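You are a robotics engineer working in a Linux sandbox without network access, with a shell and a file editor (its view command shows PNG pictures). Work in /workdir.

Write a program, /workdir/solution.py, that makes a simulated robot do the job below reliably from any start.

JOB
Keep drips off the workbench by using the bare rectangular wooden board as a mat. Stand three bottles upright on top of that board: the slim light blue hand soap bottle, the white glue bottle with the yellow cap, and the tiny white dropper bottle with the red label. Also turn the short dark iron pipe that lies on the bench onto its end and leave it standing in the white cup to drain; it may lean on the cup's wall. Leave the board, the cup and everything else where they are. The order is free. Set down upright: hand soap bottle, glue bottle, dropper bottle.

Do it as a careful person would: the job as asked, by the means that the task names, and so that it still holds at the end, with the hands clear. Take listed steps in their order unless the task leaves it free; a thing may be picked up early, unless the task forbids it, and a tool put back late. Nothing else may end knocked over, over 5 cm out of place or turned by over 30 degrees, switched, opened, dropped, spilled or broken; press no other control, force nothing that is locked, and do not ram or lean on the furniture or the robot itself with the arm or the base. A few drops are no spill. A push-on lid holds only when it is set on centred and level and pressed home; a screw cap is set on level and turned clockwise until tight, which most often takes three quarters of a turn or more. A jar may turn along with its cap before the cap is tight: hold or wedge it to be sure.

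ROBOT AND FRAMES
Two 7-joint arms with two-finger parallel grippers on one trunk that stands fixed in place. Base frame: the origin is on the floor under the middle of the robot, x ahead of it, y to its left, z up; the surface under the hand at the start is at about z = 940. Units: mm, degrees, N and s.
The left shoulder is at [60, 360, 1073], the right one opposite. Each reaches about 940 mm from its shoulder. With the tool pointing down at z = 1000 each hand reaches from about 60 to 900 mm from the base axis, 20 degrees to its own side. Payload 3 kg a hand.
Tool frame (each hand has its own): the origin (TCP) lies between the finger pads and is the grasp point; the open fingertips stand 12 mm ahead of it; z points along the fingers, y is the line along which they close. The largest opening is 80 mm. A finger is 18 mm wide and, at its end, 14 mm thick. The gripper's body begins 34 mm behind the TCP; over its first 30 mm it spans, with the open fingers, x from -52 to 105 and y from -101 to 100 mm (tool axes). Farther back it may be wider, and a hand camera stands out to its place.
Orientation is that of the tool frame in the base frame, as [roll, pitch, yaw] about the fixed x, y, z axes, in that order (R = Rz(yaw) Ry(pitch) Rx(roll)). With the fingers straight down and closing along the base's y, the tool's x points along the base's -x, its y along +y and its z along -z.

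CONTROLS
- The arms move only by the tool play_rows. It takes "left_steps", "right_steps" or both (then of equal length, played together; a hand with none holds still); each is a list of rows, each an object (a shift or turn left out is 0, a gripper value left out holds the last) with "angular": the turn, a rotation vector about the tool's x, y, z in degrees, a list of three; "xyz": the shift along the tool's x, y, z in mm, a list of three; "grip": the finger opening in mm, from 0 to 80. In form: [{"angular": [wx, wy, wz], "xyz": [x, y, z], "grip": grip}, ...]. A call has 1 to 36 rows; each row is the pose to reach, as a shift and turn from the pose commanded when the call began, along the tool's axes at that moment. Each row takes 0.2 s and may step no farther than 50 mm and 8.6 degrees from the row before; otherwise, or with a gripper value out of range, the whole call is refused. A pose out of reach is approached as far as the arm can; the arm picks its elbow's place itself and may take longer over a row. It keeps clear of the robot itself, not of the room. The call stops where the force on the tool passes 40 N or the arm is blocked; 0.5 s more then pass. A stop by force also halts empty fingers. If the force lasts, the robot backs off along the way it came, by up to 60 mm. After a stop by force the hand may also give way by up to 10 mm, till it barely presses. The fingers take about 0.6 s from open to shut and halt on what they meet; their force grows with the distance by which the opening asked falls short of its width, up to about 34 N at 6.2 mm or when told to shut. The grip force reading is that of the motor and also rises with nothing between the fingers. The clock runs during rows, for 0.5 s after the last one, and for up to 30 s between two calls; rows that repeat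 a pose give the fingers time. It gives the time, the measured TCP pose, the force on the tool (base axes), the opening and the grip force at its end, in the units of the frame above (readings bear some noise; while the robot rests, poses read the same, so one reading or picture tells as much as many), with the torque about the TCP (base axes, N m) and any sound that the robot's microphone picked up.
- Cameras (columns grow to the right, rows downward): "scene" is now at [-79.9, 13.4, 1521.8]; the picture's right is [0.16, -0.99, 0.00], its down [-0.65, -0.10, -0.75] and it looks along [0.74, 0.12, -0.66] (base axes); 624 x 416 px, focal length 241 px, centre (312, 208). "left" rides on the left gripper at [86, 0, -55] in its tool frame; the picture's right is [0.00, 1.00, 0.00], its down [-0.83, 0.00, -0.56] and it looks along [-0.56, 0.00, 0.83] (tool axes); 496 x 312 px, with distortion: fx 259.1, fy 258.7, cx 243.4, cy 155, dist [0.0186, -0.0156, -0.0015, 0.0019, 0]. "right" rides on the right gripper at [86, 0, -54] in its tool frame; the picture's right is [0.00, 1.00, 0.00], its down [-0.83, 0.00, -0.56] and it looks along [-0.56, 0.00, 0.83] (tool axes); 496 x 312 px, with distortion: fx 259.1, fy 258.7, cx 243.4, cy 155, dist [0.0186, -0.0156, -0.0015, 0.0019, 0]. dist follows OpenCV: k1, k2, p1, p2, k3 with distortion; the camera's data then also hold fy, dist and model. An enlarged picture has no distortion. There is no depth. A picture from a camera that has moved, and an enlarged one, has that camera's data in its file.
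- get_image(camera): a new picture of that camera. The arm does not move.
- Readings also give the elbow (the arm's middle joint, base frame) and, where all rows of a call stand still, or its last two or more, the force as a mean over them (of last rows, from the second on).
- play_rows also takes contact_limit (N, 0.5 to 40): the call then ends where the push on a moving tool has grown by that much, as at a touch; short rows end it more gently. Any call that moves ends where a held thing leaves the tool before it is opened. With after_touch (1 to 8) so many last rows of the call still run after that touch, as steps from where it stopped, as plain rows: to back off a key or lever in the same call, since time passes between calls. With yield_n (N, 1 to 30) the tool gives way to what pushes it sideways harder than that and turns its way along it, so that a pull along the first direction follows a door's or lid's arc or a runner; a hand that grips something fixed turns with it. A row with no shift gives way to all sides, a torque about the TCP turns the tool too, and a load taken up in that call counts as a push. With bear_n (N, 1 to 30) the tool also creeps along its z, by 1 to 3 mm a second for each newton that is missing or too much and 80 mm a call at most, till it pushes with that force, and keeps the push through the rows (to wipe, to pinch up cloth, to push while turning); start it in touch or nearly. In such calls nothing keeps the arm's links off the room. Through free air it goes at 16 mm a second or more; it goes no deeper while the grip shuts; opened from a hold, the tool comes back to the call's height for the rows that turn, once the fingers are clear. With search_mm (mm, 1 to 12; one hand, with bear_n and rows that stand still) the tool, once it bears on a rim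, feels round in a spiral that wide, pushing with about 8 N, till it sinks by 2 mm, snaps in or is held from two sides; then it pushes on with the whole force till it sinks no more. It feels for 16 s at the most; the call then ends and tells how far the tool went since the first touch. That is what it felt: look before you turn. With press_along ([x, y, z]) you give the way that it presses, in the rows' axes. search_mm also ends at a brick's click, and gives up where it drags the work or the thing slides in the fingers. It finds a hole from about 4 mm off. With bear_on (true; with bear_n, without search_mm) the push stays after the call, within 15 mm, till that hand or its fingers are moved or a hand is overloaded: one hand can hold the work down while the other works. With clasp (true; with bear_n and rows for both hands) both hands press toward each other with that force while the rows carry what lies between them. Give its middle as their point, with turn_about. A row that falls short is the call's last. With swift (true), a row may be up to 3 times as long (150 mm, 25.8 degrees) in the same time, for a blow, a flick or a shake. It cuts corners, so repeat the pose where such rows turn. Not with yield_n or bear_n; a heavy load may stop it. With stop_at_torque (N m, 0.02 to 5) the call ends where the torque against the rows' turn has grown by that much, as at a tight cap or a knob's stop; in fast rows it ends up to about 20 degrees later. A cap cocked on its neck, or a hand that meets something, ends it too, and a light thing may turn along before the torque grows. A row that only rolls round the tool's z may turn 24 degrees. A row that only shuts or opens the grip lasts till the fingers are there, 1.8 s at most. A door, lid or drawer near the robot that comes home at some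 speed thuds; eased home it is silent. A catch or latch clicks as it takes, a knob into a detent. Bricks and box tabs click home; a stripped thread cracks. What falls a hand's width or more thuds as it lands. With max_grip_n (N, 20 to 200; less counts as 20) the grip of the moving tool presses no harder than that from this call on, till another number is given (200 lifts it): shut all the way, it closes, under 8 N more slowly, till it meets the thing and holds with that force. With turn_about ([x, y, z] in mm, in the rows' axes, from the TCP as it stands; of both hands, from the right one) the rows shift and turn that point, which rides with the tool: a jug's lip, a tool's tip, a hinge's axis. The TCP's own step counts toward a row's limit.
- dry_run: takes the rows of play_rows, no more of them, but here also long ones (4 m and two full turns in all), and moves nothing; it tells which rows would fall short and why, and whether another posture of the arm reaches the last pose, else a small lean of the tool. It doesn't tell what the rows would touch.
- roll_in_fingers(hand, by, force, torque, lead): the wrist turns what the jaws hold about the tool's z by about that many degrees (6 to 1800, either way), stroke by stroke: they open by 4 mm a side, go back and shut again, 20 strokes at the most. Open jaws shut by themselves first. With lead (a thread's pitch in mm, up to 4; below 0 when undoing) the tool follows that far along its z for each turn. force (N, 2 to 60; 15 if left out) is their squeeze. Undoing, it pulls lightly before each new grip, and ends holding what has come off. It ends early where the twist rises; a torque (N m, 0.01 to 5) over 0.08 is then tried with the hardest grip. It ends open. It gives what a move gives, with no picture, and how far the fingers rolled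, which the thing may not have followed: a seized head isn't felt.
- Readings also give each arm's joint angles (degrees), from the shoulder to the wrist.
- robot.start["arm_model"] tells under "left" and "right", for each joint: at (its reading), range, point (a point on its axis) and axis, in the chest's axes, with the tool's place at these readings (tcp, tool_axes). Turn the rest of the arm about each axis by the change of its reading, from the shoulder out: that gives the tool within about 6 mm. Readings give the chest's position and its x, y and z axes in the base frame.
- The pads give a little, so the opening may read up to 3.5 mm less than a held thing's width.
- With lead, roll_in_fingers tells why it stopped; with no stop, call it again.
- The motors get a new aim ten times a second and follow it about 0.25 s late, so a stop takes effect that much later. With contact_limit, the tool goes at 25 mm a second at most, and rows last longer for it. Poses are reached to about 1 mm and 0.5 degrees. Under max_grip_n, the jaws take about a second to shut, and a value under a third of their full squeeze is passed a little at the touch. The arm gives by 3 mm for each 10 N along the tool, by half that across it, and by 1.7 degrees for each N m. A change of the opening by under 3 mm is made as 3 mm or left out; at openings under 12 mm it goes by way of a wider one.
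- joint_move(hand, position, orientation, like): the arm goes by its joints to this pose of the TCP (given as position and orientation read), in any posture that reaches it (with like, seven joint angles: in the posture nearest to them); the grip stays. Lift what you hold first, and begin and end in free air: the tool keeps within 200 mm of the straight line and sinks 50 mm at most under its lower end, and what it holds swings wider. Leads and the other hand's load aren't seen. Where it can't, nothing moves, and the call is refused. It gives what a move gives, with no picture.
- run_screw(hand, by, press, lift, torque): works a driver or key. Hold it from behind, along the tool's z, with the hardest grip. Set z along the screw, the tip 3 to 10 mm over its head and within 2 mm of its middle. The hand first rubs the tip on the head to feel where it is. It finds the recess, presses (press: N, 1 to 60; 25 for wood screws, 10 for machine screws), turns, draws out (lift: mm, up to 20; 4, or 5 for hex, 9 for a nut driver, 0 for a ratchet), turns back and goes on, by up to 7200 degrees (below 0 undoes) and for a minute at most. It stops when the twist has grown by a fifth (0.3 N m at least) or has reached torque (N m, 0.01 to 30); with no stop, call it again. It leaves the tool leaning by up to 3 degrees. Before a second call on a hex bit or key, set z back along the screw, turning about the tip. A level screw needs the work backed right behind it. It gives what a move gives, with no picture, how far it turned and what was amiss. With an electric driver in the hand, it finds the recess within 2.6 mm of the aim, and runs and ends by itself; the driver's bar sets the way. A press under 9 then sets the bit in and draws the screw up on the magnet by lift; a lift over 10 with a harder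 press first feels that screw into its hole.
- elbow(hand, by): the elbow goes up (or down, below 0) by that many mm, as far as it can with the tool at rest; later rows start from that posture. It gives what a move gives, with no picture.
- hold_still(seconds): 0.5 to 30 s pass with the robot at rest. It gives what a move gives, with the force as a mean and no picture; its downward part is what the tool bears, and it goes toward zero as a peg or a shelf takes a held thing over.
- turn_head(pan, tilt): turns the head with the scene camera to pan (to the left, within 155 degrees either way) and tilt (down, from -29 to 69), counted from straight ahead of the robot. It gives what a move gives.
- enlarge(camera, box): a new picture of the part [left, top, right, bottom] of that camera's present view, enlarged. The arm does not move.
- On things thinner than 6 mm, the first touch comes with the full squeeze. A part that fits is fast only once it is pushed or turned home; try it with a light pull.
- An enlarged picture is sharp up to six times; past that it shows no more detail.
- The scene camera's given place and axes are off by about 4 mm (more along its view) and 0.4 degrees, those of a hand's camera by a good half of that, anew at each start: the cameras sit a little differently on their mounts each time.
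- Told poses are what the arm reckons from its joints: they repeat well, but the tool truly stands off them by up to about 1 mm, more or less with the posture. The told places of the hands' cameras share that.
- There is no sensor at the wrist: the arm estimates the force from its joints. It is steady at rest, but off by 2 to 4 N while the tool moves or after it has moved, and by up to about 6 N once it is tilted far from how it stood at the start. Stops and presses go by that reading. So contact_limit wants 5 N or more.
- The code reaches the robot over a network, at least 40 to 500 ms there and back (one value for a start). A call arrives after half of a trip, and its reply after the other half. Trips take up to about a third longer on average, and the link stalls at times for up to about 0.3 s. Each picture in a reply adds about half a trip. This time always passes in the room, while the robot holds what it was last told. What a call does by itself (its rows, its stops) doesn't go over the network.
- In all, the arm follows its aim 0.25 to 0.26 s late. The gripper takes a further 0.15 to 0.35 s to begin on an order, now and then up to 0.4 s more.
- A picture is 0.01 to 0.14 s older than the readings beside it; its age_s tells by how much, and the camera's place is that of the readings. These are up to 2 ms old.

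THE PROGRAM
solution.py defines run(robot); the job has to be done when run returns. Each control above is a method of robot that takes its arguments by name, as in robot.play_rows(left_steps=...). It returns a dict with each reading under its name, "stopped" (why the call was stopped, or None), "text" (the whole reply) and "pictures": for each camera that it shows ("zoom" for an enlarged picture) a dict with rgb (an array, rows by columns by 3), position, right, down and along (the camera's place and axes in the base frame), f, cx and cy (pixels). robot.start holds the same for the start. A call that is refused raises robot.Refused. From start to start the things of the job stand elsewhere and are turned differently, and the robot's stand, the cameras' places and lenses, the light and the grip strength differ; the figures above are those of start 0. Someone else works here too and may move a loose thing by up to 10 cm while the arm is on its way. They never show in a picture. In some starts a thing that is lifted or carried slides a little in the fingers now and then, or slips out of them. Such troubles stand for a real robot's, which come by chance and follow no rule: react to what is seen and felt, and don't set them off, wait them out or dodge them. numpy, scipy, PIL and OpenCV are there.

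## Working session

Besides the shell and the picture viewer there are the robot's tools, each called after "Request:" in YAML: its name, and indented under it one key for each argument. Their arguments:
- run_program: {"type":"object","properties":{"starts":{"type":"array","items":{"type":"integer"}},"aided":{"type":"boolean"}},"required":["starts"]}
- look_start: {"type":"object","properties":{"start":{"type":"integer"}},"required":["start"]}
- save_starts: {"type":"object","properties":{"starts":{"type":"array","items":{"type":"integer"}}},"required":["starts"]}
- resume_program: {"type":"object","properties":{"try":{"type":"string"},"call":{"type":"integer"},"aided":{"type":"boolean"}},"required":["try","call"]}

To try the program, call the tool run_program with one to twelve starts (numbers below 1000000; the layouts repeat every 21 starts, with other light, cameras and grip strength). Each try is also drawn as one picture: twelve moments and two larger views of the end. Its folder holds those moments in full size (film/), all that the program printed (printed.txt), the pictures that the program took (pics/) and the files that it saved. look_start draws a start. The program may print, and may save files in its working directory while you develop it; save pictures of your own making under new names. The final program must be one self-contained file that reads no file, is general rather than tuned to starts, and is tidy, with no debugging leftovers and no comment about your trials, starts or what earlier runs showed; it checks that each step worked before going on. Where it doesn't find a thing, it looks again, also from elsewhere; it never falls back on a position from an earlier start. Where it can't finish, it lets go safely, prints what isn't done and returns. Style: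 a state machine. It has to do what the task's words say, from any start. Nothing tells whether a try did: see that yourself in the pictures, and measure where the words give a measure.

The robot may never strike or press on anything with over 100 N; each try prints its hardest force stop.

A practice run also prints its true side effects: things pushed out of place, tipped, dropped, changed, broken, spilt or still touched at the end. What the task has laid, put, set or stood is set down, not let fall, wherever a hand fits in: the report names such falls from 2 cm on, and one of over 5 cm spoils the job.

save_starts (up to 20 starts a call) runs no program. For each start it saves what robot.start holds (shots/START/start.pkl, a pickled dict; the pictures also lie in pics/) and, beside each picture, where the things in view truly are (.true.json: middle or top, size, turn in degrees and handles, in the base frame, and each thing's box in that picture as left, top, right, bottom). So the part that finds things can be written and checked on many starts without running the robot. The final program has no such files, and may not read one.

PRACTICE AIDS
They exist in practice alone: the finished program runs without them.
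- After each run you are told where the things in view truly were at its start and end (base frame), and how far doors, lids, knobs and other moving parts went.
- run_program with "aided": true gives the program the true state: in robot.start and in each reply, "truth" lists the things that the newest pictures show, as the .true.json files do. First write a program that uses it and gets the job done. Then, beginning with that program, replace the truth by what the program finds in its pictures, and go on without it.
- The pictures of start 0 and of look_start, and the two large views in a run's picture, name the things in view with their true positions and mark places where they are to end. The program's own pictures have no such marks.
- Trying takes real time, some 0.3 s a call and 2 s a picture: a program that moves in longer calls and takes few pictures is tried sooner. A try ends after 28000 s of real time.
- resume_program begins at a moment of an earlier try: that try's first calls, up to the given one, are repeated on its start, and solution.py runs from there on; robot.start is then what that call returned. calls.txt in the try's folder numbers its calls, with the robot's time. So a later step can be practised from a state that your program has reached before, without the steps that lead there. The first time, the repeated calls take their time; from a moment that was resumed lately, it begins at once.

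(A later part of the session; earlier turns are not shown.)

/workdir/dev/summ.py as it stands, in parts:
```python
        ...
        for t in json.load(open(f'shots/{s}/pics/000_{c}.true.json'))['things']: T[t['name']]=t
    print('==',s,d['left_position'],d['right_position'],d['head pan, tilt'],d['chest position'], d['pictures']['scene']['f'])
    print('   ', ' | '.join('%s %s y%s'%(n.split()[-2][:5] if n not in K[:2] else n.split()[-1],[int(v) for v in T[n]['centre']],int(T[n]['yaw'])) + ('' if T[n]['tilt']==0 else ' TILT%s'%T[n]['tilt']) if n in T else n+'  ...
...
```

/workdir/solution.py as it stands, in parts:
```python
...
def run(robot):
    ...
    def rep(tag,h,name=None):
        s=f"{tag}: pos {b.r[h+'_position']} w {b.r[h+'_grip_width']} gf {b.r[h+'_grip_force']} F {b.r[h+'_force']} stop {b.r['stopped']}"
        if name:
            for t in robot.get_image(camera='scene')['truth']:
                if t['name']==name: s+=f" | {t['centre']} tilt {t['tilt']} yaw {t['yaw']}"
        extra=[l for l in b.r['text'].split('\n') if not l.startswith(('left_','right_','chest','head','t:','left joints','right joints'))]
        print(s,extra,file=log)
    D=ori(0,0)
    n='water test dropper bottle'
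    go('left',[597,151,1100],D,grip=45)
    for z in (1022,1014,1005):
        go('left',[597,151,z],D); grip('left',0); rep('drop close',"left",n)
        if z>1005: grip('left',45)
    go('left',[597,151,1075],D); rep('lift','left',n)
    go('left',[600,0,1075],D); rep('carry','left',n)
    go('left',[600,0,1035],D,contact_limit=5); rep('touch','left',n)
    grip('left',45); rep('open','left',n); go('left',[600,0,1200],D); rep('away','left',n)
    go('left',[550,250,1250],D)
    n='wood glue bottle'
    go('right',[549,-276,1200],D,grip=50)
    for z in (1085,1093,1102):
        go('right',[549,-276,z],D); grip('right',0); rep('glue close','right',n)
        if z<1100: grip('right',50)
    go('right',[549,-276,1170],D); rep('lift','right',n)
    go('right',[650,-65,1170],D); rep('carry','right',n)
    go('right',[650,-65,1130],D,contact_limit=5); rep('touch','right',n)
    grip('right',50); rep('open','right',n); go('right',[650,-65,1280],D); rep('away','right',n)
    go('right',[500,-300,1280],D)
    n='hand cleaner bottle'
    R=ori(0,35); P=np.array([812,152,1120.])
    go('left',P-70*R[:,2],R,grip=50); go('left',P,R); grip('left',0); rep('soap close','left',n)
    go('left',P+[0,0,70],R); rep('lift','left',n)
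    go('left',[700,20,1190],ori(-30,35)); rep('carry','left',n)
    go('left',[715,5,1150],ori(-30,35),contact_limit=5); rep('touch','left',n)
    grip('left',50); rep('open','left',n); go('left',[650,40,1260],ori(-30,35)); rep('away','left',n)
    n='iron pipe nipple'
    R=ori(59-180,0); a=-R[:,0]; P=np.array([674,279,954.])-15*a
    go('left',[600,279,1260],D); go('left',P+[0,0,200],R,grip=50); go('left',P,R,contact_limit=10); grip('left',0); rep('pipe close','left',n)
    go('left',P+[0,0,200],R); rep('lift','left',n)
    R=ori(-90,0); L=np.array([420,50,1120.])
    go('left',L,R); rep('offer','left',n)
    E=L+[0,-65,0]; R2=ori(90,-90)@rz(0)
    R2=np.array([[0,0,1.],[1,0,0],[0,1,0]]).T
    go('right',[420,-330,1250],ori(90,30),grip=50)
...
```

```bash
cd /workdir; grep -v '^go' runs/006_start0/log.txt | cut -c1-260; grep '^go' runs/006_start0/log.txt | tail -14 | cut -c1-200
```

```text
drop close: pos [597.6, 150.5, 1021.5] w 15.4 gf 34.0 F [0.1, 0.6, -0.7] stop None | [597.0, 151.0, 985.0] tilt 1 yaw 48.0 []
drop close: pos [596.6, 151.3, 1014.3] w 22.1 gf 33.9 F [-0.2, 0.0, 0.4] stop None | [597.0, 152.0, 985.0] tilt 1 yaw 47.0 []
drop close: pos [596.6, 151.2, 1005.2] w 22.4 gf 33.5 F [0.7, 0.3, 0.0] stop None | [597.0, 152.0, 985.0] tilt 1 yaw 46.0 []
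lift: pos [597.4, 150.8, 1075.3] w 22.4 gf 34.2 F [0.2, 0.3, -1.6] stop None | [598.0, 152.0, 1055.0] tilt 1 yaw 46.0 []
carry: pos [599.2, -0.7, 1074.3] w 22.4 gf 33.8 F [0.0, 1.4, -0.2] stop None | [600.0, 1.0, 1054.0] tilt 1 yaw 46.0 []
touch: pos [600.1, 0.5, 1043.1] w 22.4 gf 34.5 F [0.5, -0.8, 1.6] stop stopped in row 1 (left hand): the force on the tool changed by as much as was asked; the commanded pose now lies on the row's line, as far along as the tool got | [601.0, 2.0, 1023.0] tilt 
open: pos [600.1, 0.5, 1043.1] w 45.4 gf 0.1 F [0.3, -0.7, 1.4] stop None | [601.0, 1.0, 1023.0] tilt 0 yaw 46.0 []
away: pos [600.0, 0.8, 1200.3] w 45.4 gf 0.1 F [0.4, -0.4, -0.8] stop None | [601.0, 1.0, 1023.0] tilt 0 yaw 46.0 []
glue close: pos [548.9, -275.8, 1084.8] w 23.7 gf 33.8 F [0.8, -0.5, 0.0] stop None | [549.0, -276.0, 1025.0] tilt 0 yaw 130.0 []
glue close: pos [549.0, -275.7, 1093.2] w 21.4 gf 34.4 F [0.9, -1.2, -0.4] stop None | [549.0, -276.0, 1025.0] tilt 0 yaw 130.0 []
glue close: pos [549.1, -275.8, 1101.8] w 19.2 gf 34.2 F [1.6, -0.4, -0.7] stop None | [549.0, -276.0, 1025.0] tilt 0 yaw 130.0 []
lift: pos [548.9, -276.3, 1170.4] w 19.2 gf 33.9 F [-0.1, -0.7, -2.5] stop None | [549.0, -277.0, 1093.0] tilt 0 yaw 130.0 []
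carry: pos [649.0, -64.0, 1169.3] w 18.9 gf 33.8 F [-0.3, -0.3, -2.0] stop None | [649.0, -65.0, 1092.0] tilt 0 yaw 127.0 []
touch: pos [650.0, -66.0, 1140.4] w 18.9 gf 33.9 F [0.2, -0.5, 0.1] stop stopped in row 1 (right hand): the force on the tool changed by as much as was asked; the commanded pose now lies on the row's line, as far along as the tool got | [650.0, -66.0, 1063.0] 
open: pos [650.0, -65.9, 1140.5] w 49.9 gf 0.1 F [0.3, -0.4, 0.2] stop None | [650.0, -66.0, 1063.0] tilt 0 yaw 128.0 []
away: pos [650.1, -64.5, 1280.4] w 49.9 gf 0.1 F [1.2, -0.4, -1.4] stop None | [650.0, -66.0, 1063.0] tilt 0 yaw 128.0 []
soap close: pos [812.3, 152.8, 1119.8] w 18.6 gf 34.2 F [-0.8, 0.1, 2.0] stop None | [812.0, 153.0, 1035.0] tilt 1 yaw 1.0 []
lift: pos [812.0, 152.7, 1190.1] w 18.2 gf 34.2 F [-0.4, 0.3, -1.3] stop None | [812.0, 152.0, 1106.0] tilt 1 yaw 0.0 []
carry: pos [700.3, 19.5, 1189.7] w 17.9 gf 33.8 F [1.2, 1.1, -0.2] stop None | [705.0, 26.0, 1103.0] tilt 6 yaw -19.0 []
touch: pos [711.4, 8.6, 1160.1] w 17.6 gf 33.9 F [2.0, -1.0, 1.5] stop stopped in row 2 (left hand): the force on the tool changed by as much as was asked; the commanded pose now lies on the row's line, as far along as the tool got | [715.0, 15.0, 1074.0] tilt
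open: pos [711.3, 8.7, 1159.6] w 49.6 gf 0.0 F [0.3, -0.7, 2.5] stop None | [722.0, 20.0, 1073.0] tilt 1 yaw -17.0 []
away: pos [649.6, 40.2, 1259.9] w 49.6 gf 0.0 F [1.4, 0.2, 1.2] stop None | [723.0, 20.0, 1073.0] tilt 0 yaw -17.0 []
pipe close: pos [682.0, 291.8, 973.8] w 0.0 gf 26.2 F [0.4, -0.3, -0.2] stop None | [754.0, 300.0, 953.0] tilt 26 yaw -132.0 []
lift: pos [681.2, 291.9, 1153.6] w 0.0 gf 26.0 F [1.3, -0.3, -1.3] stop None | [754.0, 300.0, 953.0] tilt 26 yaw -132.0 []
offer: pos [421.2, 50.2, 1121.3] w 0.0 gf 26.5 F [0.1, 0.3, -0.5] stop None | [754.0, 300.0, 953.0] tilt 26 yaw -132.0 []
every row is in reach
pre: pos [420.5, -115.2, 1120.0] w 49.9 gf 0.0 F [-0.4, -2.4, 0.2] stop None | [754.0, 300.0, 953.0] tilt 26 yaw -132.0 []
in: pos [419.5, 0.0, 1119.7] w 49.9 gf 0.0 F [-1.1, -3.5, -0.9] stop None | [754.0, 300.0, 953.0] tilt 26 yaw -132.0 []
both: pos [419.5, -0.1, 1119.6] w 0.0 gf 25.3 F [-1.1, -3.5, -0.8] stop None | [754.0, 300.0, 953.0] tilt 26 yaw -132.0 []
both: pos [420.8, 50.5, 1121.0] w 0.0 gf 26.4 F [0.2, 0.5, -0.4] stop None []
left open: pos [419.5, -0.1, 1119.6] w 0.0 gf 25.8 F [-1.1, -3.5, -0.8] stop None | [754.0, 300.0, 953.0] tilt 26 yaw -132.0 []
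left away: pos [419.2, 0.2, 1119.7] w 0.0 gf 25.6 F [-0.7, -3.2, -1.0] stop None | [754.0, 300.0, 953.0] tilt 26 yaw -132.0 []
down: pos [449.9, -251.4, 1199.9] w 0.0 gf 25.3 F [0.4, -0.5, -0.6] stop None | [754.0, 300.0, 953.0] tilt 26 yaw -132.0 []
over: pos [657.3, -298.9, 1200.6] w 0.0 gf 25.3 F [1.2, -0.8, 1.2] stop None | [754.0, 300.0, 953.0] tilt 26 yaw -132.0 []
over: pos [656.2, -299.9, 1059.2] w 0.0 gf 25.1 F [1.4, -0.1, -0.3] stop None | [754.0, 300.0, 953.0] tilt 26 yaw -132.0 []
touch: pos [656.7, -300.0, 1015.1] w 0.0 gf 25.7 F [1.1, -0.2, 0.6] stop None | [754.0, 300.0, 953.0] tilt 26 yaw -132.0 []
open: pos [657.0, -299.6, 1016.5] w 35.2 gf 0.0 F [1.4, 0.4, 2.5] stop None | [754.0, 300.0, 953.0] tilt 26 yaw -132.0 []
away: pos [657.7, -300.3, 1199.1] w 38.1 gf 0.2 F [1.1, -0.5, 0.0] stop None | [754.0, 300.0, 953.0] tilt 26 yaw -132.0 []
go left [ 600  279 1260] err [ 0.5 -1.   0.6] 0.14 None [0.9, -1.5, 7.6, 92.3, 0.1, 89.3, 8.5] []
go left [ 681.7  291.9 1154. ] err [ 0.2  1.1 -0.2] 0.37 None [-2.9, 12.1, 10.1, 90.7, -2.0, 77.7, -113.5] []
go left [681.7 291.9 954. ] err [ 0.4 -0.3 19.7] 0.33 stopped in row 5 (left hand): the force on the tool changed by as much as was asked; the commanded pose now lies on the row's line, as far along a
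go left [ 681.7  291.9 1154. ] err [-0.5  0.  -0.4] 0.22 None [-3.2, 11.7, 10.6, 91.4, -2.3, 77.0, -113.3] []
go left [ 420.   50. 1120.] err [1.2 0.2 1.3] 0.14 None [11.2, -16.2, 26.9, 126.8, 8.0, 67.8, -55.7] []
go right [ 420 -330 1250] err [-0.9 -1.   0.6] 0.2 None [24.2, -39.6, -25.1, 129.3, 14.3, 85.3, -87.0] []
go right [ 420. -115. 1120.] err [ 0.5 -0.2  0. ] 0.28 None [59.6, -30.1, -48.0, 154.9, 85.6, 63.4, -135.5] []
go right [ 420.    0. 1120.] err [-0.5  0.  -0.3] 0.2 None [71.6, -17.7, -42.3, 147.5, 105.1, 60.8, -141.4] []
go left [ 420.  110. 1220.] err [-0.2 -0.6  0.3] 0.28 None [10.2, -23.6, 20.0, 119.5, 8.1, 82.8, -62.3] []
go right [ 450 -250 1200] err [-0.1 -1.4 -0.1] 0.37 None [29.5, -28.8, -11.1, 127.9, -5.2, 80.3, -69.2] []
go right [ 657 -300 1200] err [0.3 1.1 0.6] 0.22 None [17.4, 7.2, -12.4, 90.6, 1.5, 82.2, 4.9] []
go right [ 657 -300 1060] err [-0.8  0.1 -0.8] 0.33 None [16.8, 9.7, -11.7, 108.0, 2.1, 62.8, 4.2] []
go right [ 657 -300 1015] err [-0.3  0.   0.1] 0.22 None [16.5, 12.1, -11.3, 111.7, 2.8, 56.3, 3.7] []
go right [ 657 -300 1200] err [ 0.7 -0.3 -0.9] 0.3 None [15.9, 7.3, -10.9, 90.6, 1.2, 82.3, 4.7] []
```

View /workdir/runs/006_start0/film.png

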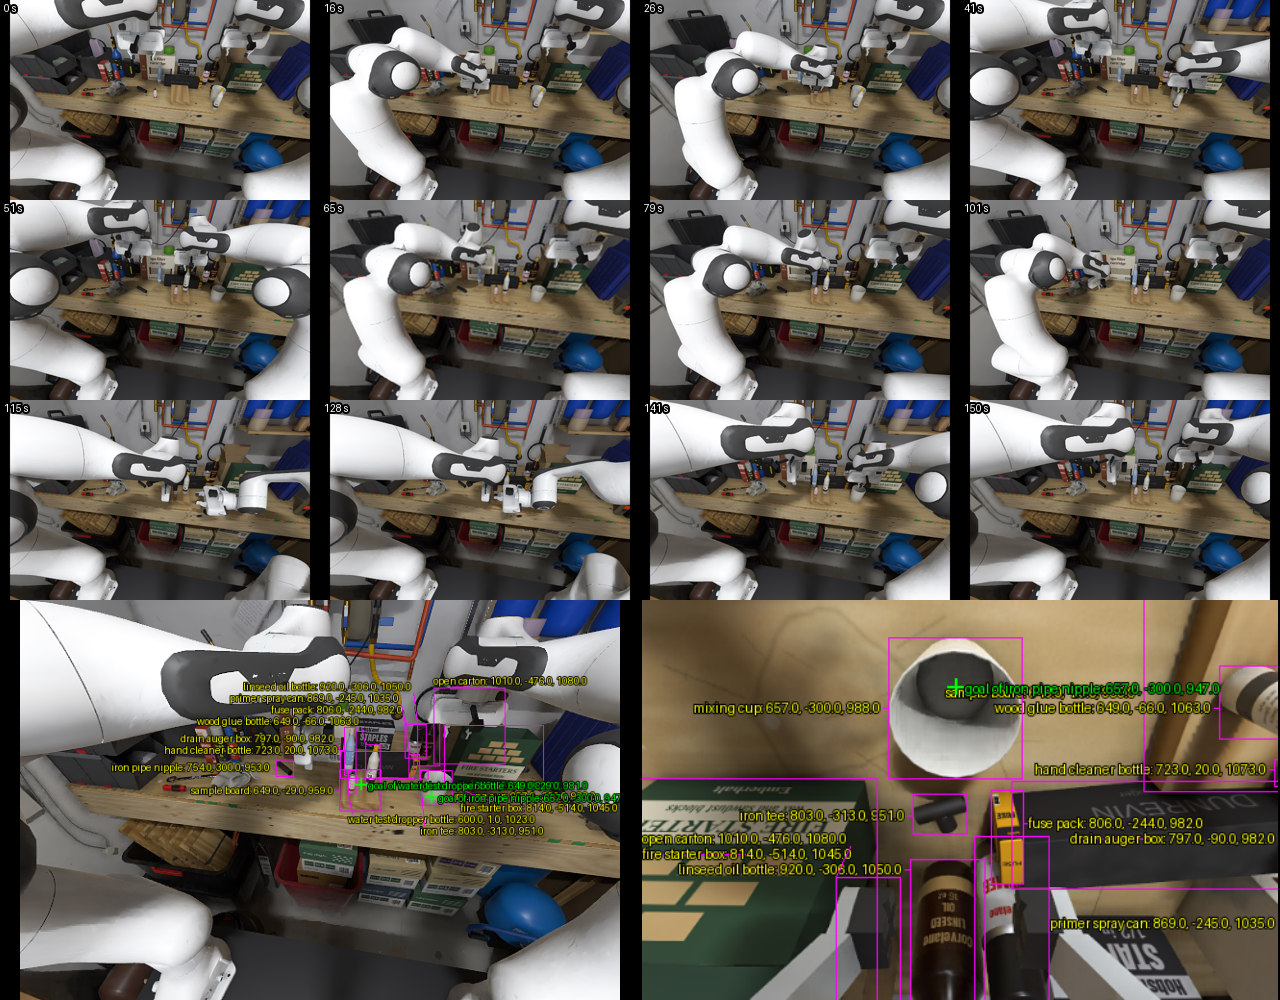

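```bash
cd /workdir
cat > src/a_core.py <<'E'
"""Stands three bottles on the wooden board and the iron pipe in the cup.

Units are mm, degrees and N, in the robot's base frame. A tool pose is the
vector (x, y, z, yaw, tilt): the jaws always close along a level line, and
tilt turns the fingers about that line, away from the hand camera.
"""
import itertools
from dataclasses import dataclass, field

import cv2
import numpy as np
from scipy import ndimage
from scipy.optimize import minimize
from scipy.spatial.transform import Rotation

BENCH_Z = 940.0
UP = np.array([0.0, 0.0, 1.0])
HANDS = ("left", "right")
SIDE = {"left": 1, "right": -1}
OTHER = {"left": "right", "right": "left"}


# ------------------------------------------------------------------ geometry

def unit(v):
    return v / np.maximum(np.linalg.norm(v, axis=-1, keepdims=True), 1e-9)


def heading(yaw):
    a = np.radians(yaw)
    return np.stack([np.cos(a), np.sin(a), np.zeros_like(a)], -1)


def azimuth(v):
    return np.degrees(np.arctan2(v[..., 1], v[..., 0]))


def grid(*axes):
    """All combinations of the values, one a row."""
    return np.stack(np.meshgrid(*axes, indexing="ij"), -1).reshape(-1, len(axes)).astype(float)


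def tool_axes(poses):
    ahead = heading(poses[..., 3])
    tilt = np.radians(poses[..., 4:5])
    x = -ahead * np.cos(tilt) - UP * np.sin(tilt)
    z = ahead * np.sin(tilt) - UP * np.cos(tilt)
    return np.stack([x, np.cross(z, x), z], -1)


def to_base(poses, points):
    return poses[..., None, :3] + points @ np.swapaxes(tool_axes(poses), -1, -2)


def shifted(poses, by):
    out = np.array(poses, float)
    out[..., :3] += by
    return out


def backed(poses, distance):
    """The poses drawn back along the fingers."""
    return shifted(poses, -distance * tool_axes(poses)[..., 2])


def sampled(path, step, turn):
    """Poses along the path, at most step mm and turn degrees apart."""
    out = [path[0]]
    for a, b in zip(path, path[1:]):
        d = b - a
        n = int(np.ceil(max(np.linalg.norm(d[:3]) / step, np.linalg.norm(d[3:]) / turn, 1)))
        out += [a + d * k / n for k in range(1, n + 1)]
    return np.array(out)


def box_points(x, y, z, step=12.0):
    """Points on the faces of a box given by its three ranges."""
    ranges = np.sort(np.array([x, y, z], float))
    points = grid(*[np.linspace(lo, hi, int(np.ceil((hi - lo) / step)) + 1) for lo, hi in ranges])
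    return points[((points == ranges[:, 0]) | (points == ranges[:, 1])).any(1)]


# -------------------------------------------------------------------- things

@dataclass(frozen=True)
class Shape:
    """A body of revolution: its radius and its colours from the foot up."""
    name: str
    heights: tuple
    radii: tuple
    bands: tuple
    hollow: bool = False

    @property
    def length(self):
        return self.heights[-1]

    @property
    def radius(self):
        return max(self.radii)

    def radius_at(self, height):
        return np.interp(height, self.heights, self.radii)


SOAP = Shape("hand soap bottle", (0, 130, 169, 170, 190), (17, 17, 6.3, 7.5, 7.5),
             ((3, 22, "blue"), (27, 41, "white"), (47, 162, "blue"), (173, 188, "white")))
GLUE = Shape("glue bottle", (0, 112, 149, 150, 170), (18, 18, 6.5, 8.3, 8.3),
             ((3, 18, "white"), (23, 35, "grey"), (42, 144, "white"), (153, 168, "yellow")))
DROPPER = Shape("dropper bottle", (0, 60, 79, 80, 90), (12, 12, 4.5, 5.3, 5.3),
                ((12, 18, "red"), (24, 74, "white"), (83, 89, "black")))
PIPE = Shape("iron pipe", (0, 100), (12.6, 12.6), ((4, 96, "black"),))
CUP = Shape("cup", (0, 95), (37, 45), ((10, 90, "white"),), hollow=True)
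BOTTLES = (DROPPER, GLUE, SOAP)
CUP_FLOOR = 4.0


@dataclass
class Thing:
    """A shape at a place: the middle of its foot and the way to its top."""
    shape: Shape
    foot: np.ndarray
    axis: np.ndarray = field(default_factory=UP.copy)

    @property
    def upright(self):
        return self.axis[2] > 0.9

    @property
    def middle(self):
        return self.at(self.shape.length / 2)

    def at(self, height):
        return self.foot + np.multiply.outer(height, self.axis)

    def reversed(self):
        return Thing(self.shape, self.at(self.shape.length), -self.axis)

    def in_tool(self, pose):
        axes = tool_axes(pose)
        return Thing(self.shape, (self.foot - pose[:3]) @ axes, self.axis @ axes)

    def in_base(self, pose):
        axes = tool_axes(pose)
        return Thing(self.shape, pose[:3] + axes @ self.foot, axes @ self.axis)

    def points(self, below=0.0):
        """Points on the surface, with the foot drawn out by below."""
        a = unit(np.cross(self.axis, [0.6, 0.8, 0.1]))
        ring = heading(np.arange(0, 360, 45.0))[:, :2] @ np.array([a, np.cross(self.axis, a)])
        heights = np.linspace(-below, self.shape.length, int(self.shape.length / 12) + 2)
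        radii = self.shape.radius_at(heights)
        return (self.at(heights)[:, None] + radii[:, None, None] * ring).reshape(-1, 3)

    def distance(self, points):
        offset = points - self.foot
        height = offset @ self.axis
        radial = np.sqrt(np.maximum(np.einsum("...i,...i", offset, offset) - height ** 2, 0))
        sideways = radial - self.shape.radius_at(height)
        if self.shape.hollow:
            sideways = np.abs(sideways + 1) - 1
        endways = np.maximum(-height, height - self.shape.length)
        return np.hypot(np.maximum(sideways, 0), np.maximum(endways, 0))


@dataclass
class Board:
    centre: np.ndarray
    yaw: float
    HALF = np.array([100.0, 70.0])
    TOP = BENCH_Z + 38.0

    @property
    def axes(self):
        return heading(np.array([self.yaw, self.yaw + 90.0]))[:, :2]

    @property
    def middle(self):
        return np.append(self.centre, self.TOP)

    def on_top(self, local):
        xy = self.centre + local @ self.axes
        return np.concatenate([xy, np.full(xy.shape[:-1] + (1,), self.TOP)], -1)

    def inset(self, points):
        """How far the points lie within the outline, seen from above."""
        return (self.HALF - np.abs((points[..., :2] - self.centre) @ self.axes.T)).min(-1)

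    def distance(self, points):
        return np.hypot(np.maximum(-self.inset(points), 0), np.maximum(points[..., 2] - self.TOP, 0))


# ------------------------------------------------------------ the robot's body

HAND_BOXES = (
    ((-20, 20), (-102, 102), (-110, -34)),
    ((-52, -30), (-17, 17), (-82, -45)),
    ((74, 107), (-15, 15), (-82, -49)),
    ((28, 74), (-8, 8), (-94, -72)),
    ((-20, 20), (-104, 88), (-145, -110)),
)
HAND_POINTS = np.concatenate([box_points(*box, step=14.0) for box in HAND_BOXES])


def finger_boxes(opening):
    half = opening / 2
    return [box for side in (-1, 1) for box in (
        ((-9, 9), (side * half, side * (half + 14)), (-6, 12)),
        ((-10, 10), (side * (half + 8), side * (half + 20)), (-14, -6)),
        ((-11, 11), (side * (half + 12), side * (half + 26)), (-34, -14)))]


def hand_points(opening):
    return np.concatenate([HAND_POINTS] + [box_points(*box) for box in finger_boxes(opening)])


def turn_matrices(axis, degrees):
    k = np.cross(np.eye(3), axis)
    a = np.radians(degrees)[:, None, None]
    return np.eye(3) + np.sin(a) * k + (1 - np.cos(a)) * (k @ k)


class ArmModel:
    """Kinematics of one arm: how easy a pose is, and where the links then are."""

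    def __init__(self, hand, start):
        model = start["arm_model"][hand]
        chest = np.array(start["chest position"], float)
        self.side = SIDE[hand]
        self.rest = np.array(model["at"], float)
        self.limits = np.array(model["range"], float)
        self.points = np.array(model["point"], float) + chest
        self.axes = unit(np.array(model["axis"], float))
        self.tcp = np.array(model["tcp"], float) + chest
        self.tool = np.array(model["tool_axes"], float).T
        self.shoulder = self.points[0]

    def forward(self, joints):
        rotation = np.tile(np.eye(3), (len(joints), 1, 1))
        shift = np.zeros((len(joints), 3))
        points, axes = [], []
        for point, axis, change in zip(self.points, self.axes, (joints - self.rest).T):
            points.append(rotation @ point + shift)
            axes.append(rotation @ axis)
            rotation = rotation @ turn_matrices(axis, change)
            shift = points[-1] - rotation @ point
        return rotation @ self.tcp + shift, rotation @ self.tool, np.stack(points, 1), np.stack(axes, 1)

    def solve(self, poses):
        """Joint angles near the resting posture, and what they miss the poses by."""
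        goal_axes = tool_axes(poses)
        swing = azimuth(poses[:, :3] - self.shoulder) - azimuth(self.tcp - self.shoulder)
        joints = np.tile(self.rest, (len(poses), 1))
        joints[:, 0] += swing * self.axes[0, 2]
        joints[:, 6] += (poses[:, 3] - swing) * self.axes[6, 2]
        for _ in range(25):
            tcp, axes, joint_points, joint_axes = self.forward(joints)
            turn = Rotation.from_matrix(goal_axes @ np.swapaxes(axes, 1, 2)).as_rotvec()
            error = np.concatenate([(poses[:, :3] - tcp) / 300, turn], 1)
            jacobian = np.concatenate([np.cross(joint_axes, tcp[:, None] - joint_points) / 300, joint_axes], 2)
            normal = np.swapaxes(jacobian, 1, 2) @ jacobian + 0.004 * np.eye(6)
            step = np.degrees((jacobian @ np.linalg.solve(normal, error[..., None]))[..., 0])
            step /= np.maximum(np.abs(step).max(1, keepdims=True) / 15, 1)
            joints = np.clip(joints + step, self.limits[:, 0], self.limits[:, 1])
        return joints, 300 * np.linalg.norm(error, axis=1)

    def strain(self, joints, miss):
        """A cost that grows toward the joints' limits and the stretched arm."""
        spare = np.minimum(joints - self.limits[:, 0], self.limits[:, 1] - joints)
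        cost = (np.maximum(1 - spare / 20, 0) ** 2).sum(1) * 6 + np.maximum(1 - (joints[:, 3] - 25) / 25, 0) ** 2 * 2
        cost += ((joints[:, [2, 4]] / 90) ** 2).sum(1)
        return np.where(miss < 2, cost, np.inf)

    def links(self, joints):
        """Balls (centres, radii) that cover the arm from the shoulder to the flange."""
        tcp, axes, points, _ = self.forward(joints)
        elbow, wrist = points[:, 3], points[:, 4]
        balls = [(tcp - back * axes[..., 2], radius) for back, radius in ((135, 48), (175, 50), (215, 55), (250, 48))]
        balls += [(wrist + share * (elbow - wrist), 72) for share in np.linspace(0, 1, 6)]
        balls += [(elbow + share * (self.shoulder - elbow), 75) for share in (0.33, 0.67)]
        return np.stack([centre for centre, _ in balls], 1), np.array([radius for _, radius in balls], float)


E
cat > src/d_plan.py <<'E'
# ------------------------------------------------------------------ planning

CELL = 4.0
LEVELS = 75
FAR = 100.0
MIN_CLEARANCE = 4.0
APPROACH = 70.0
SLIDE_ALLOWANCE = 20.0


@dataclass
class HeightMap:
    origin: np.ndarray
    heights: np.ndarray

    def cells(self, points):
        index = np.rint((points[..., :2] - self.origin) / CELL).astype(int)
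        index = np.clip(index, 0, np.array(self.heights.shape) - 1)
        return index[..., 0], index[..., 1]

    def places(self):
        return self.origin + CELL * np.moveaxis(np.indices(self.heights.shape), 0, -1)


class World:
    """What is known of the bench: the job's things, and all else as a height map."""

    def __init__(self, clutter, front, board, things):
        self.clutter, self.front, self.board, self.things = clutter, front, board, things
        self.distances = self.distance_field(clutter.heights)

    @staticmethod
    def distance_field(heights):
        reach = int(FAR / CELL)
        squares = np.full((LEVELS + reach,) + heights.shape, FAR ** 2, np.float32)
        for level in range(LEVELS):
            empty = (heights < BENCH_Z + CELL * max(level, 3)).astype(np.uint8)
            flat = np.minimum(cv2.distanceTransform(empty, cv2.DIST_L2, 5), reach) * np.float32(CELL)
            rise = (CELL * np.arange(reach, dtype=np.float32))[:, None, None]
            np.minimum(squares[level:level + reach], flat ** 2 + rise ** 2, out=squares[level:level + reach])
        return np.sqrt(squares)

    def clearance(self, points, without=()):
        """Distance from each point to the nearest thing that it must not touch."""
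        level = np.clip(np.rint((points[..., 2] - BENCH_Z) / CELL).astype(int), 0, len(self.distances) - 1)
        gap = self.distances[(level,) + self.clutter.cells(points)]
        # High above the back of the bench nothing has been surveyed.
        gap = np.minimum(gap, np.maximum(self.front + 490 - points[..., 0], BENCH_Z + 230 - points[..., 2]))
        if "bench" not in without:
            gap = np.minimum(gap, 5 * (points[..., 2] - BENCH_Z))
        if "board" not in without:
            gap = np.minimum(gap, 2 * self.board.distance(points))
        for shape, thing in self.things.items():
            if shape not in without:
                gap = np.minimum(gap, thing.distance(points))
        return gap


def risk(clearance):
    """The cost of passing this close to something."""
    return np.where(clearance < MIN_CLEARANCE, np.inf, 20 * np.exp(-np.maximum(clearance, 0) / 9))


@dataclass
class Grasp:
    hand: str
    pose: np.ndarray
    held: Thing
    opening: float
    cost: float

    @property
    def slant(self):
        """The tool's tilt at which the held thing stands upright."""
        return np.degrees(np.arctan2(-self.held.axis[0], -self.held.axis[2]))

    def poses_for(self, feet, yaws, lean=0.0):
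        """Tool poses that put the held thing's foot at the places, leaning so."""
        poses = np.column_stack([feet, yaws, np.full(len(feet), self.slant + lean)])
        return shifted(poses, -tool_axes(poses) @ self.held.foot)


class Planner:
    def __init__(self, world, arms):
        self.world, self.arms = world, arms

    @staticmethod
    def yaws(hand, step=15.0):
        return SIDE[hand] * np.arange(-255.0, 106.0, step)

    def arm_cost(self, hand, poses, without):
        arm = self.arms[hand]
        joints, miss = arm.solve(poses)
        centres, radii = arm.links(joints)
        above_bench = np.where(centres[..., 0] > self.world.front - radii, centres[..., 2] - BENCH_Z, FAR)
        gap = np.minimum(self.world.clearance(centres, without + ("bench", "board")), above_bench) - radii
        return arm.strain(joints, miss) + risk(gap.min(1))

    def stations_cost(self, hand, stations, points, without):
        """Worst cost over the stations (candidate, station, pose) of each candidate."""
        cost = np.zeros(len(stations))
        for index in (0, stations.shape[1] - 1):
            alive = np.isfinite(cost)
            if alive.any():
                cost[alive] = np.maximum(cost[alive], self.arm_cost(hand, stations[alive, index], without))
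        alive = np.isfinite(cost)
        cost[alive] += risk(self.world.clearance(to_base(stations[alive], points), without).min((1, 2)))
        return cost

    def grasp_poses(self, hand, thing):
        """Poses worth trying, each with a cost for how well it would hold."""
        shape = thing.shape
        if thing.upright:
            depth = 14 if shape is PIPE else 23
            options = grid(self.yaws(hand), np.arange(-50, 51, 10))
            poses = np.column_stack([np.tile(thing.at(shape.length - depth), (len(options), 1)), options])
            return poses, (poses[:, 4] / 35) ** 2
        heights = (50, 70, 88) if shape is PIPE else shape.heights[1] - np.array([12, 27])
        turns = azimuth(thing.axis) + 180.0 * np.arange(-2, 3)
        turns = turns[np.abs(SIDE[hand] * turns + 75) <= 195]
        options = grid(heights, turns, np.arange(-45, 46, 5))
        poses = np.column_stack([thing.at(options[:, 0]), options[:, 1:]])
        tilt = np.radians(poses[:, 4])
        fingertip = 12 * np.cos(tilt) + 9 * np.abs(np.sin(tilt))
        poses[:, 2] = np.maximum(poses[:, 2] + 1, poses[:, 2] - shape.radius + fingertip + 2.5)
        return poses, (poses[:, 4] / 45) ** 2 + np.abs(options[:, 0] - shape.length / 2) / 50

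    def grasps(self, hand, thing):
        """All clear grasps of the thing, the best first."""
        shape, found = thing.shape, []
        for end in [thing, thing.reversed()] if shape is PIPE and not thing.upright else [thing]:
            poses, cost = self.grasp_poses(hand, end)
            opening = 2 * shape.radius + (24 if shape is not DROPPER and not thing.upright else 20)
            stations = np.stack([poses, backed(poses, APPROACH / 2), backed(poses, APPROACH),
                                 shifted(poses, 40 * UP), shifted(poses, 90 * UP)], 1)
            cost = cost + self.stations_cost(hand, stations, hand_points(opening), (shape,))
            cost += risk(1.5 * end.distance(to_base(poses, HAND_POINTS)).min(1)) / 4
            found += [Grasp(hand, pose, end.in_tool(pose), opening, c) for pose, c in zip(poses, cost) if np.isfinite(c)]
        return sorted(found, key=lambda grasp: grasp.cost)

    def rated(self, grasp, poses, cost, rise):
        """The set-down poses that are clear, as (cost, pose), the best first."""
        shape = grasp.held.shape
        stations = np.stack([poses, backed(poses, APPROACH / 2), backed(poses, APPROACH),
                             shifted(poses, rise / 2 * UP), shifted(poses, rise * UP)], 1)
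        cost = cost + self.stations_cost(grasp.hand, stations, hand_points(release_opening(grasp)), (shape,))
        gap = self.world.clearance(to_base(poses, grasp.held.points()), (shape, "bench", "board"))
        cost += risk(gap.min(1))
        return [(cost[i], poses[i]) for i in np.argsort(cost) if np.isfinite(cost[i])]

    def on_board(self, grasp):
        board = self.world.board
        spots = board.on_top(grid((-58, 0, 58), (-28, 28)))
        cost = 0.4 * np.linalg.norm(spots - self.arms[grasp.hand].shoulder, axis=1) / 100
        cost += [0, 0, 1, 1, 0, 0]
        for thing in self.world.things.values():
            if thing.shape is not grasp.held.shape:
                cost += risk(thing.distance(spots + 10 * UP) - 35)
        yaws = self.yaws(grasp.hand)
        poses = grasp.poses_for(np.repeat(spots, len(yaws), 0), np.tile(yaws, len(spots)))
        return self.rated(grasp, poses, np.repeat(cost, len(yaws)), 60)

    def in_cup(self, grasp):
        yaws = self.yaws(grasp.hand, 10.0)
        poses = grasp.poses_for(np.tile(self.world.things[CUP].at(CUP_FLOOR), (len(yaws), 1)), yaws)
        return self.rated(grasp, poses, np.zeros(len(yaws)), CUP.length + 30)

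    def set_downs(self, grasp):
        if abs(grasp.slant) > (60 if grasp.held.shape is PIPE else 95):
            return []
        return self.in_cup(grasp) if grasp.held.shape is PIPE else self.on_board(grasp)

    def route(self, hand, start, goal, opening, load=None, without=()):
        """Paths from start to goal that go up, across and down, the best first."""
        points = hand_points(opening)
        options = []
        across = goal[:3] - start[:3]
        aside = unit(np.cross(across, UP))
        floor = max(start[2], goal[2])
        bends = [np.zeros(3), 70 * aside, -70 * aside, np.array([-150.0, 0, 0])]
        for rise, bend in itertools.product((0, 25, 50, 75, 100, 130, 165, 200, 250, 300), bends):
            if rise and floor + rise > BENCH_Z + 430:
                continue
            level = [np.r_[pose[:2], floor + rise, pose[3:]] for pose in (start, (start + goal) / 2, goal)]
            level[1] = shifted(level[1], bend)
            poses = sampled(level, 15, 8)
            gap = self.world.clearance(to_base(poses, points), without).min(1)
            if load is not None:
                hanging = to_base(poses, load.points())
                lowered = np.concatenate([hanging, hanging - SLIDE_ALLOWANCE * UP], 1)
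                gap = np.minimum(gap, self.world.clearance(lowered, without).min(1))
            cost = risk(gap.min()) + 2 * risk(gap).mean() + rise / 60 + np.linalg.norm(bend) / 100
            if np.isfinite(cost):
                options.append((float(cost), [start] + level + [goal]))
        options = sorted(options, key=lambda option: option[0])[:12]
        rated = [(cost + self.arm_cost(hand, sampled(path[1:-1], 60, 25), without).max(), path) for cost, path in options]
        return [path for cost, path in sorted(rated, key=lambda option: option[0]) if np.isfinite(cost)]


def release_opening(grasp):
    return 2 * PIPE.radius + 12 if grasp.held.shape is PIPE else grasp.opening


E
cat > dev/offline.py <<'E'
import sys,pickle,json,time,os
sys.path.insert(0,'dev')
import numpy as np
NAMES={'hand cleaner bottle':'SOAP','wood glue bottle':'GLUE','water test dropper bottle':'DROPPER','iron pipe nipple':'PIPE','mixing cup':'CUP'}
def load(*files):
    import types
    m=types.ModuleType('sol'); sys.modules['sol']=m
    exec(compile(''.join(open(f).read() for f in files),'sol','exec'),m.__dict__); return m
def truth_of(s):
    T={}
    for c in ['scene','left','right']:
        for t in json.load(open(f'shots/{s}/pics/000_{c}.true.json'))['things']: T[t['name']]=t
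    return T
def things_of(S,T):
    th={}
    for n,k in NAMES.items():
        if n not in T: continue
        t=T[n]; sh=getattr(S,k); c=np.array(t['centre'],float)
        if k=='PIPE' and t['foot_top_z'][1]-t['foot_top_z'][0]<40:
            a=S.heading(t['yaw']); th[sh]=S.Thing(sh,np.r_[c[:2],t['foot_top_z'][0]+12.6]-50*a,a)
        else: th[sh]=S.Thing(sh,np.r_[c[:2],t['foot_top_z'][0]])
    b=T['sample board']
    return S.Board(np.array(b['centre'][:2],float),b['yaw']),th
E
cat > dev/plantest.py <<'E'
import sys; sys.path.insert(0,'dev')
from offline import *
import cv2
S=load('src/a_core.py','src/d_plan.py')
OFF={0:(0,0),4:(50,0),5:(100,0),6:(50,0),9:(100,-50),11:(100,0),12:(-300,0),16:(50,0),17:(100,-100),19:(-100,0),20:(100,-100)}
BOX=[((801,-36),(70,285),85),((920,180),(140,300),235),((814,-514),(100,230),210),((801,-194),(60,22),85),((865,-238),(56,56),190),((920,-306),(70,70),220),((803,-313),(45,55),22),((890,453),(70,85),170),((780,530),(40,40),170),((760,571),(52,52),180),((880,550),(76,92),300),((670,470),(130,130),60),((1060,-60),(120,200),140),((1010,-476),(200,200),280)]
def world(s):
    dx,dy=OFF.get(s,(50,-50)); o=np.array([380.+dx,-700]); H=np.full((170,340),940.,'f4'); M=S.HeightMap(o,H); P=M.places()
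    for c,z,h in BOX:
        m=(np.abs(P-np.array(c)-[dx,dy])<=np.array(z)/2+3).all(-1); H[m]=np.maximum(H[m],940+h)
    b,th=things_of(S,truth_of(s))
    return S.World(M,460+dx,b,th)
if __name__=='__main__':
  for s in map(int,sys.argv[1:]):
    st=pickle.load(open(f'shots/{s}/start.pkl','rb')); W=world(s); P=S.Planner(W,{h:S.ArmModel(h,st) for h in S.HANDS})
    t=time.time(); out=f'{s}:'
    for sh,h in ((S.DROPPER,'left'),(S.GLUE,'right'),(S.SOAP,'left')):
        G=P.grasps(h,W.things[sh]); best=None; seen=set()
        for g in G:
            if round(g.slant) in seen or (best and g.cost>best[0]): continue
            seen.add(round(g.slant)); D=P.set_downs(g)
            if D and (best is None or g.cost+D[0][0]<best[0]): best=(g.cost+D[0][0],g,D[0][1])
        if best is None: out+=f' {sh.name[:4]} NONE({len(G)})'; continue
        c,g,p=best; out+=f' {sh.name[:4]} {g.cost:.1f}+{c-g.cost:.1f} y{g.pose[3]:.0f}>{p[3]:.0f} t{p[4]:.0f} |'
        W.things[sh]=g.held.in_base(p)
    G=P.grasps('left',W.things[S.PIPE]); out+=' pipe '+(f'{G[0].cost:.1f} y{G[0].pose[3]:.0f} t{G[0].pose[4]:.0f}' if G else 'NONE')
    for tilt in (-45,-40,-35):
        pose=np.array([0,0,957.5,180,tilt]); held=S.Thing(S.PIPE,np.array([88,0,952.6]),np.array([-1.,0,0])).in_tool(pose)
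        D=P.in_cup(S.Grasp('right',pose,held,50,0)); out+=' cup '+(f'{D[0][0]:.1f} y{D[0][1][3]:.0f}' if D else 'NONE')
    print(out,f'{time.time()-t:.0f}s',flush=True)
E
python3 dev/plantest.py $(seq 0 20)
```

```text
0: drop 2.0+3.9 y30>0 t0 | glue 2.0+4.4 y165>30 t0 | hand 5.4+12.2 y0>-45 t40 | pipe 6.3 y59 t0 cup NONE cup NONE cup NONE 5s
1: drop 2.1+4.0 y75>-225 t0 | glue 2.1+4.0 y-15>90 t0 | hand 2.0+12.4 y30>15 t0 | pipe 15.0 y-96 t-10 cup NONE cup NONE cup NONE 5s
2: drop 2.2+4.3 y-180>-165 t-10 | glue 2.0+4.0 y90>75 t0 | hand 2.8+8.1 y-15>-60 t30 | pipe 6.3 y63 t0 cup NONE cup NONE cup NONE 4s
3: drop 2.2+4.2 y-60>-45 t10 | glue 2.1+4.0 y-15>90 t0 | hand 2.8+7.5 y-15>-75 t30 | pipe 6.3 y-93 t0 cup NONE cup NONE cup NONE 5s
4: drop 2.0+4.0 y-150>30 t0 | glue NONE(0) hand NONE(0) pipe 6.8 y-138 t-5 cup NONE cup NONE cup NONE 3s
5: drop 2.0+4.4 y0>-210 t-10 | glue 2.2+4.2 y-15>45 t10 | hand 3.3+8.2 y0>-60 t40 | pipe 6.3 y-157 t0 cup NONE cup NONE cup NONE 3s
6: drop 2.0+4.2 y30>-60 t0 | glue 2.1+4.2 y15>60 t10 | hand 2.3+7.3 y-15>-45 t20 | pipe 6.3 y22 t0 cup NONE cup NONE cup NONE 6s
7: drop 7.1+4.0 y-15>-60 t10 | glue 2.0+3.9 y15>75 t0 | hand 2.3+7.5 y-15>-75 t20 | pipe 7.7 y30 t20 cup NONE cup NONE cup NONE 4s
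8: drop 10.2+4.0 y15>-45 t10 | glue 2.0+3.8 y45>75 t0 | hand 2.3+7.4 y-15>-75 t20 | pipe 6.3 y-46 t0 cup NONE cup NONE cup NONE 4s
9: drop NONE(0) glue 2.1+3.9 y15>45 t10 | hand 2.8+4.4 y-15>-75 t30 | pipe 6.3 y60 t0 cup NONE cup NONE cup NONE 3s
10: drop NONE(0) glue 2.2+3.9 y-30>90 t0 | hand 2.1+3.6 y0>-45 t10 | pipe 6.3 y64 t0 cup NONE cup NONE cup NONE 4s
11: drop 2.1+4.2 y75>-45 t0 | glue 2.4+4.4 y165>210 t-20 | hand 6.6+8.0 y-180>-165 t-40 | pipe 6.3 y-2 t0 cup NONE cup NONE cup NONE 4s
12: drop 4.9+2.9 y-30>-30 t-10 | glue 6.4+3.0 y135>45 t-30 | hand 2.1+5.7 y-15>30 t-10 | pipe 6.3 y29 t0 cup NONE cup NONE cup NONE 5s
13: drop 2.6+3.8 y-30>-180 t10 | glue NONE(0) hand 2.0+4.1 y15>-60 t0 | pipe 6.3 y-185 t0 cup NONE cup NONE cup NONE 4s
14: drop 2.0+4.2 y-75>-30 t0 | glue 2.0+3.7 y-60>75 t0 | hand 3.8+7.8 y0>-90 t40 | pipe 6.6 y-12 t-5 cup NONE cup NONE cup NONE 5s
15: drop 3.1+4.0 y-30>-30 t30 | glue 2.1+3.7 y-60>45 t0 | hand 3.4+7.4 y-15>-105 t30 | pipe 6.3 y-65 t0 cup NONE cup NONE cup NONE 5s
16: drop 2.0+3.8 y-90>-60 t0 | glue 2.1+4.2 y-0>120 t0 | hand 3.1+12.2 y0>-45 t30 | pipe 6.3 y-92 t0 cup NONE cup NONE cup NONE 5s
17: drop 2.0+4.1 y15>-210 t0 | glue 3.2+3.9 y-0>30 t30 | hand 2.3+7.5 y-15>0 t20 | pipe 6.7 y-197 t-20 cup NONE cup NONE cup NONE 4s
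18: drop 2.2+4.1 y-15>-75 t0 | glue 3.4+4.1 y180>210 t-20 | hand 2.3+7.4 y-15>-45 t20 | pipe 6.3 y-16 t0 cup NONE cup NONE cup NONE 5s
19: drop 2.0+3.5 y-60>-30 t0 | glue 2.1+3.5 y-15>-30 t0 | hand 2.0+11.7 y0>0 t0 | pipe 14.6 y-59 t0 cup NONE cup NONE cup NONE 7s
20: drop 21.2+4.3 y-60>-45 t30 | glue 2.1+4.2 y-0>45 t10 | hand 2.8+12.6 y-15>-75 t30 | pipe 6.3 y-208 t0 cup NONE cup NONE cup NONE 3s
```

```bash
cd /workdir; cat > /tmp/t.py <<'E'
import sys; sys.path.insert(0,'dev')
from plantest import *
st=pickle.load(open(f'shots/0/start.pkl','rb')); W=world(3); P=S.Planner(W,{h:S.ArmModel(h,st) for h in S.HANDS})
for tilt,h in ((-45,88),(-45,92),(-40,92),(-35,92)):
    pose=np.array([0,0,957.5,180,tilt]); held=S.Thing(S.PIPE,np.array([h,0,952.6]),np.array([-1.,0,0])).in_tool(pose)
    g=S.Grasp('right',pose,held,50,0); p=g.poses_for(W.things[S.CUP].at(4.)[None],np.array([30.]))
    pts=S.hand_points(37); d=W.things[S.CUP].distance(S.to_base(p,pts))[0]
    print(tilt,h,g.slant,p.round(),d.min(),pts[d.argmin()],P.arm_cost('right',p,(S.PIPE,)), held.distance(S.HAND_POINTS).min())
E
python3 /tmp/t.py
```

```text
-45 88 45.00000000000001 [[ 658. -378. 1032.   30.   45.]] 0.0 [ 10.  -38.5 -14. ] [1.91758258] 20.942809562011696
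-45 92 45.00000000000001 [[ 658. -378. 1036.   30.   45.]] 1.0712220637969736 [ 10.  -38.5  -6. ] [1.90121571] 24.262041927601928
-40 92 50.00000000000001 [[ 658. -378. 1036.   30.   50.]] 1.1006243013424566 [ 10.  -38.5  -6. ] [2.13926288] 24.124038544008258
-35 92 55.0 [[ 658. -378. 1036.   30.   55.]] 0.019397621735834036 [ 11.  -37.5 -14. ] [2.37923812] 24.097337383440628
```

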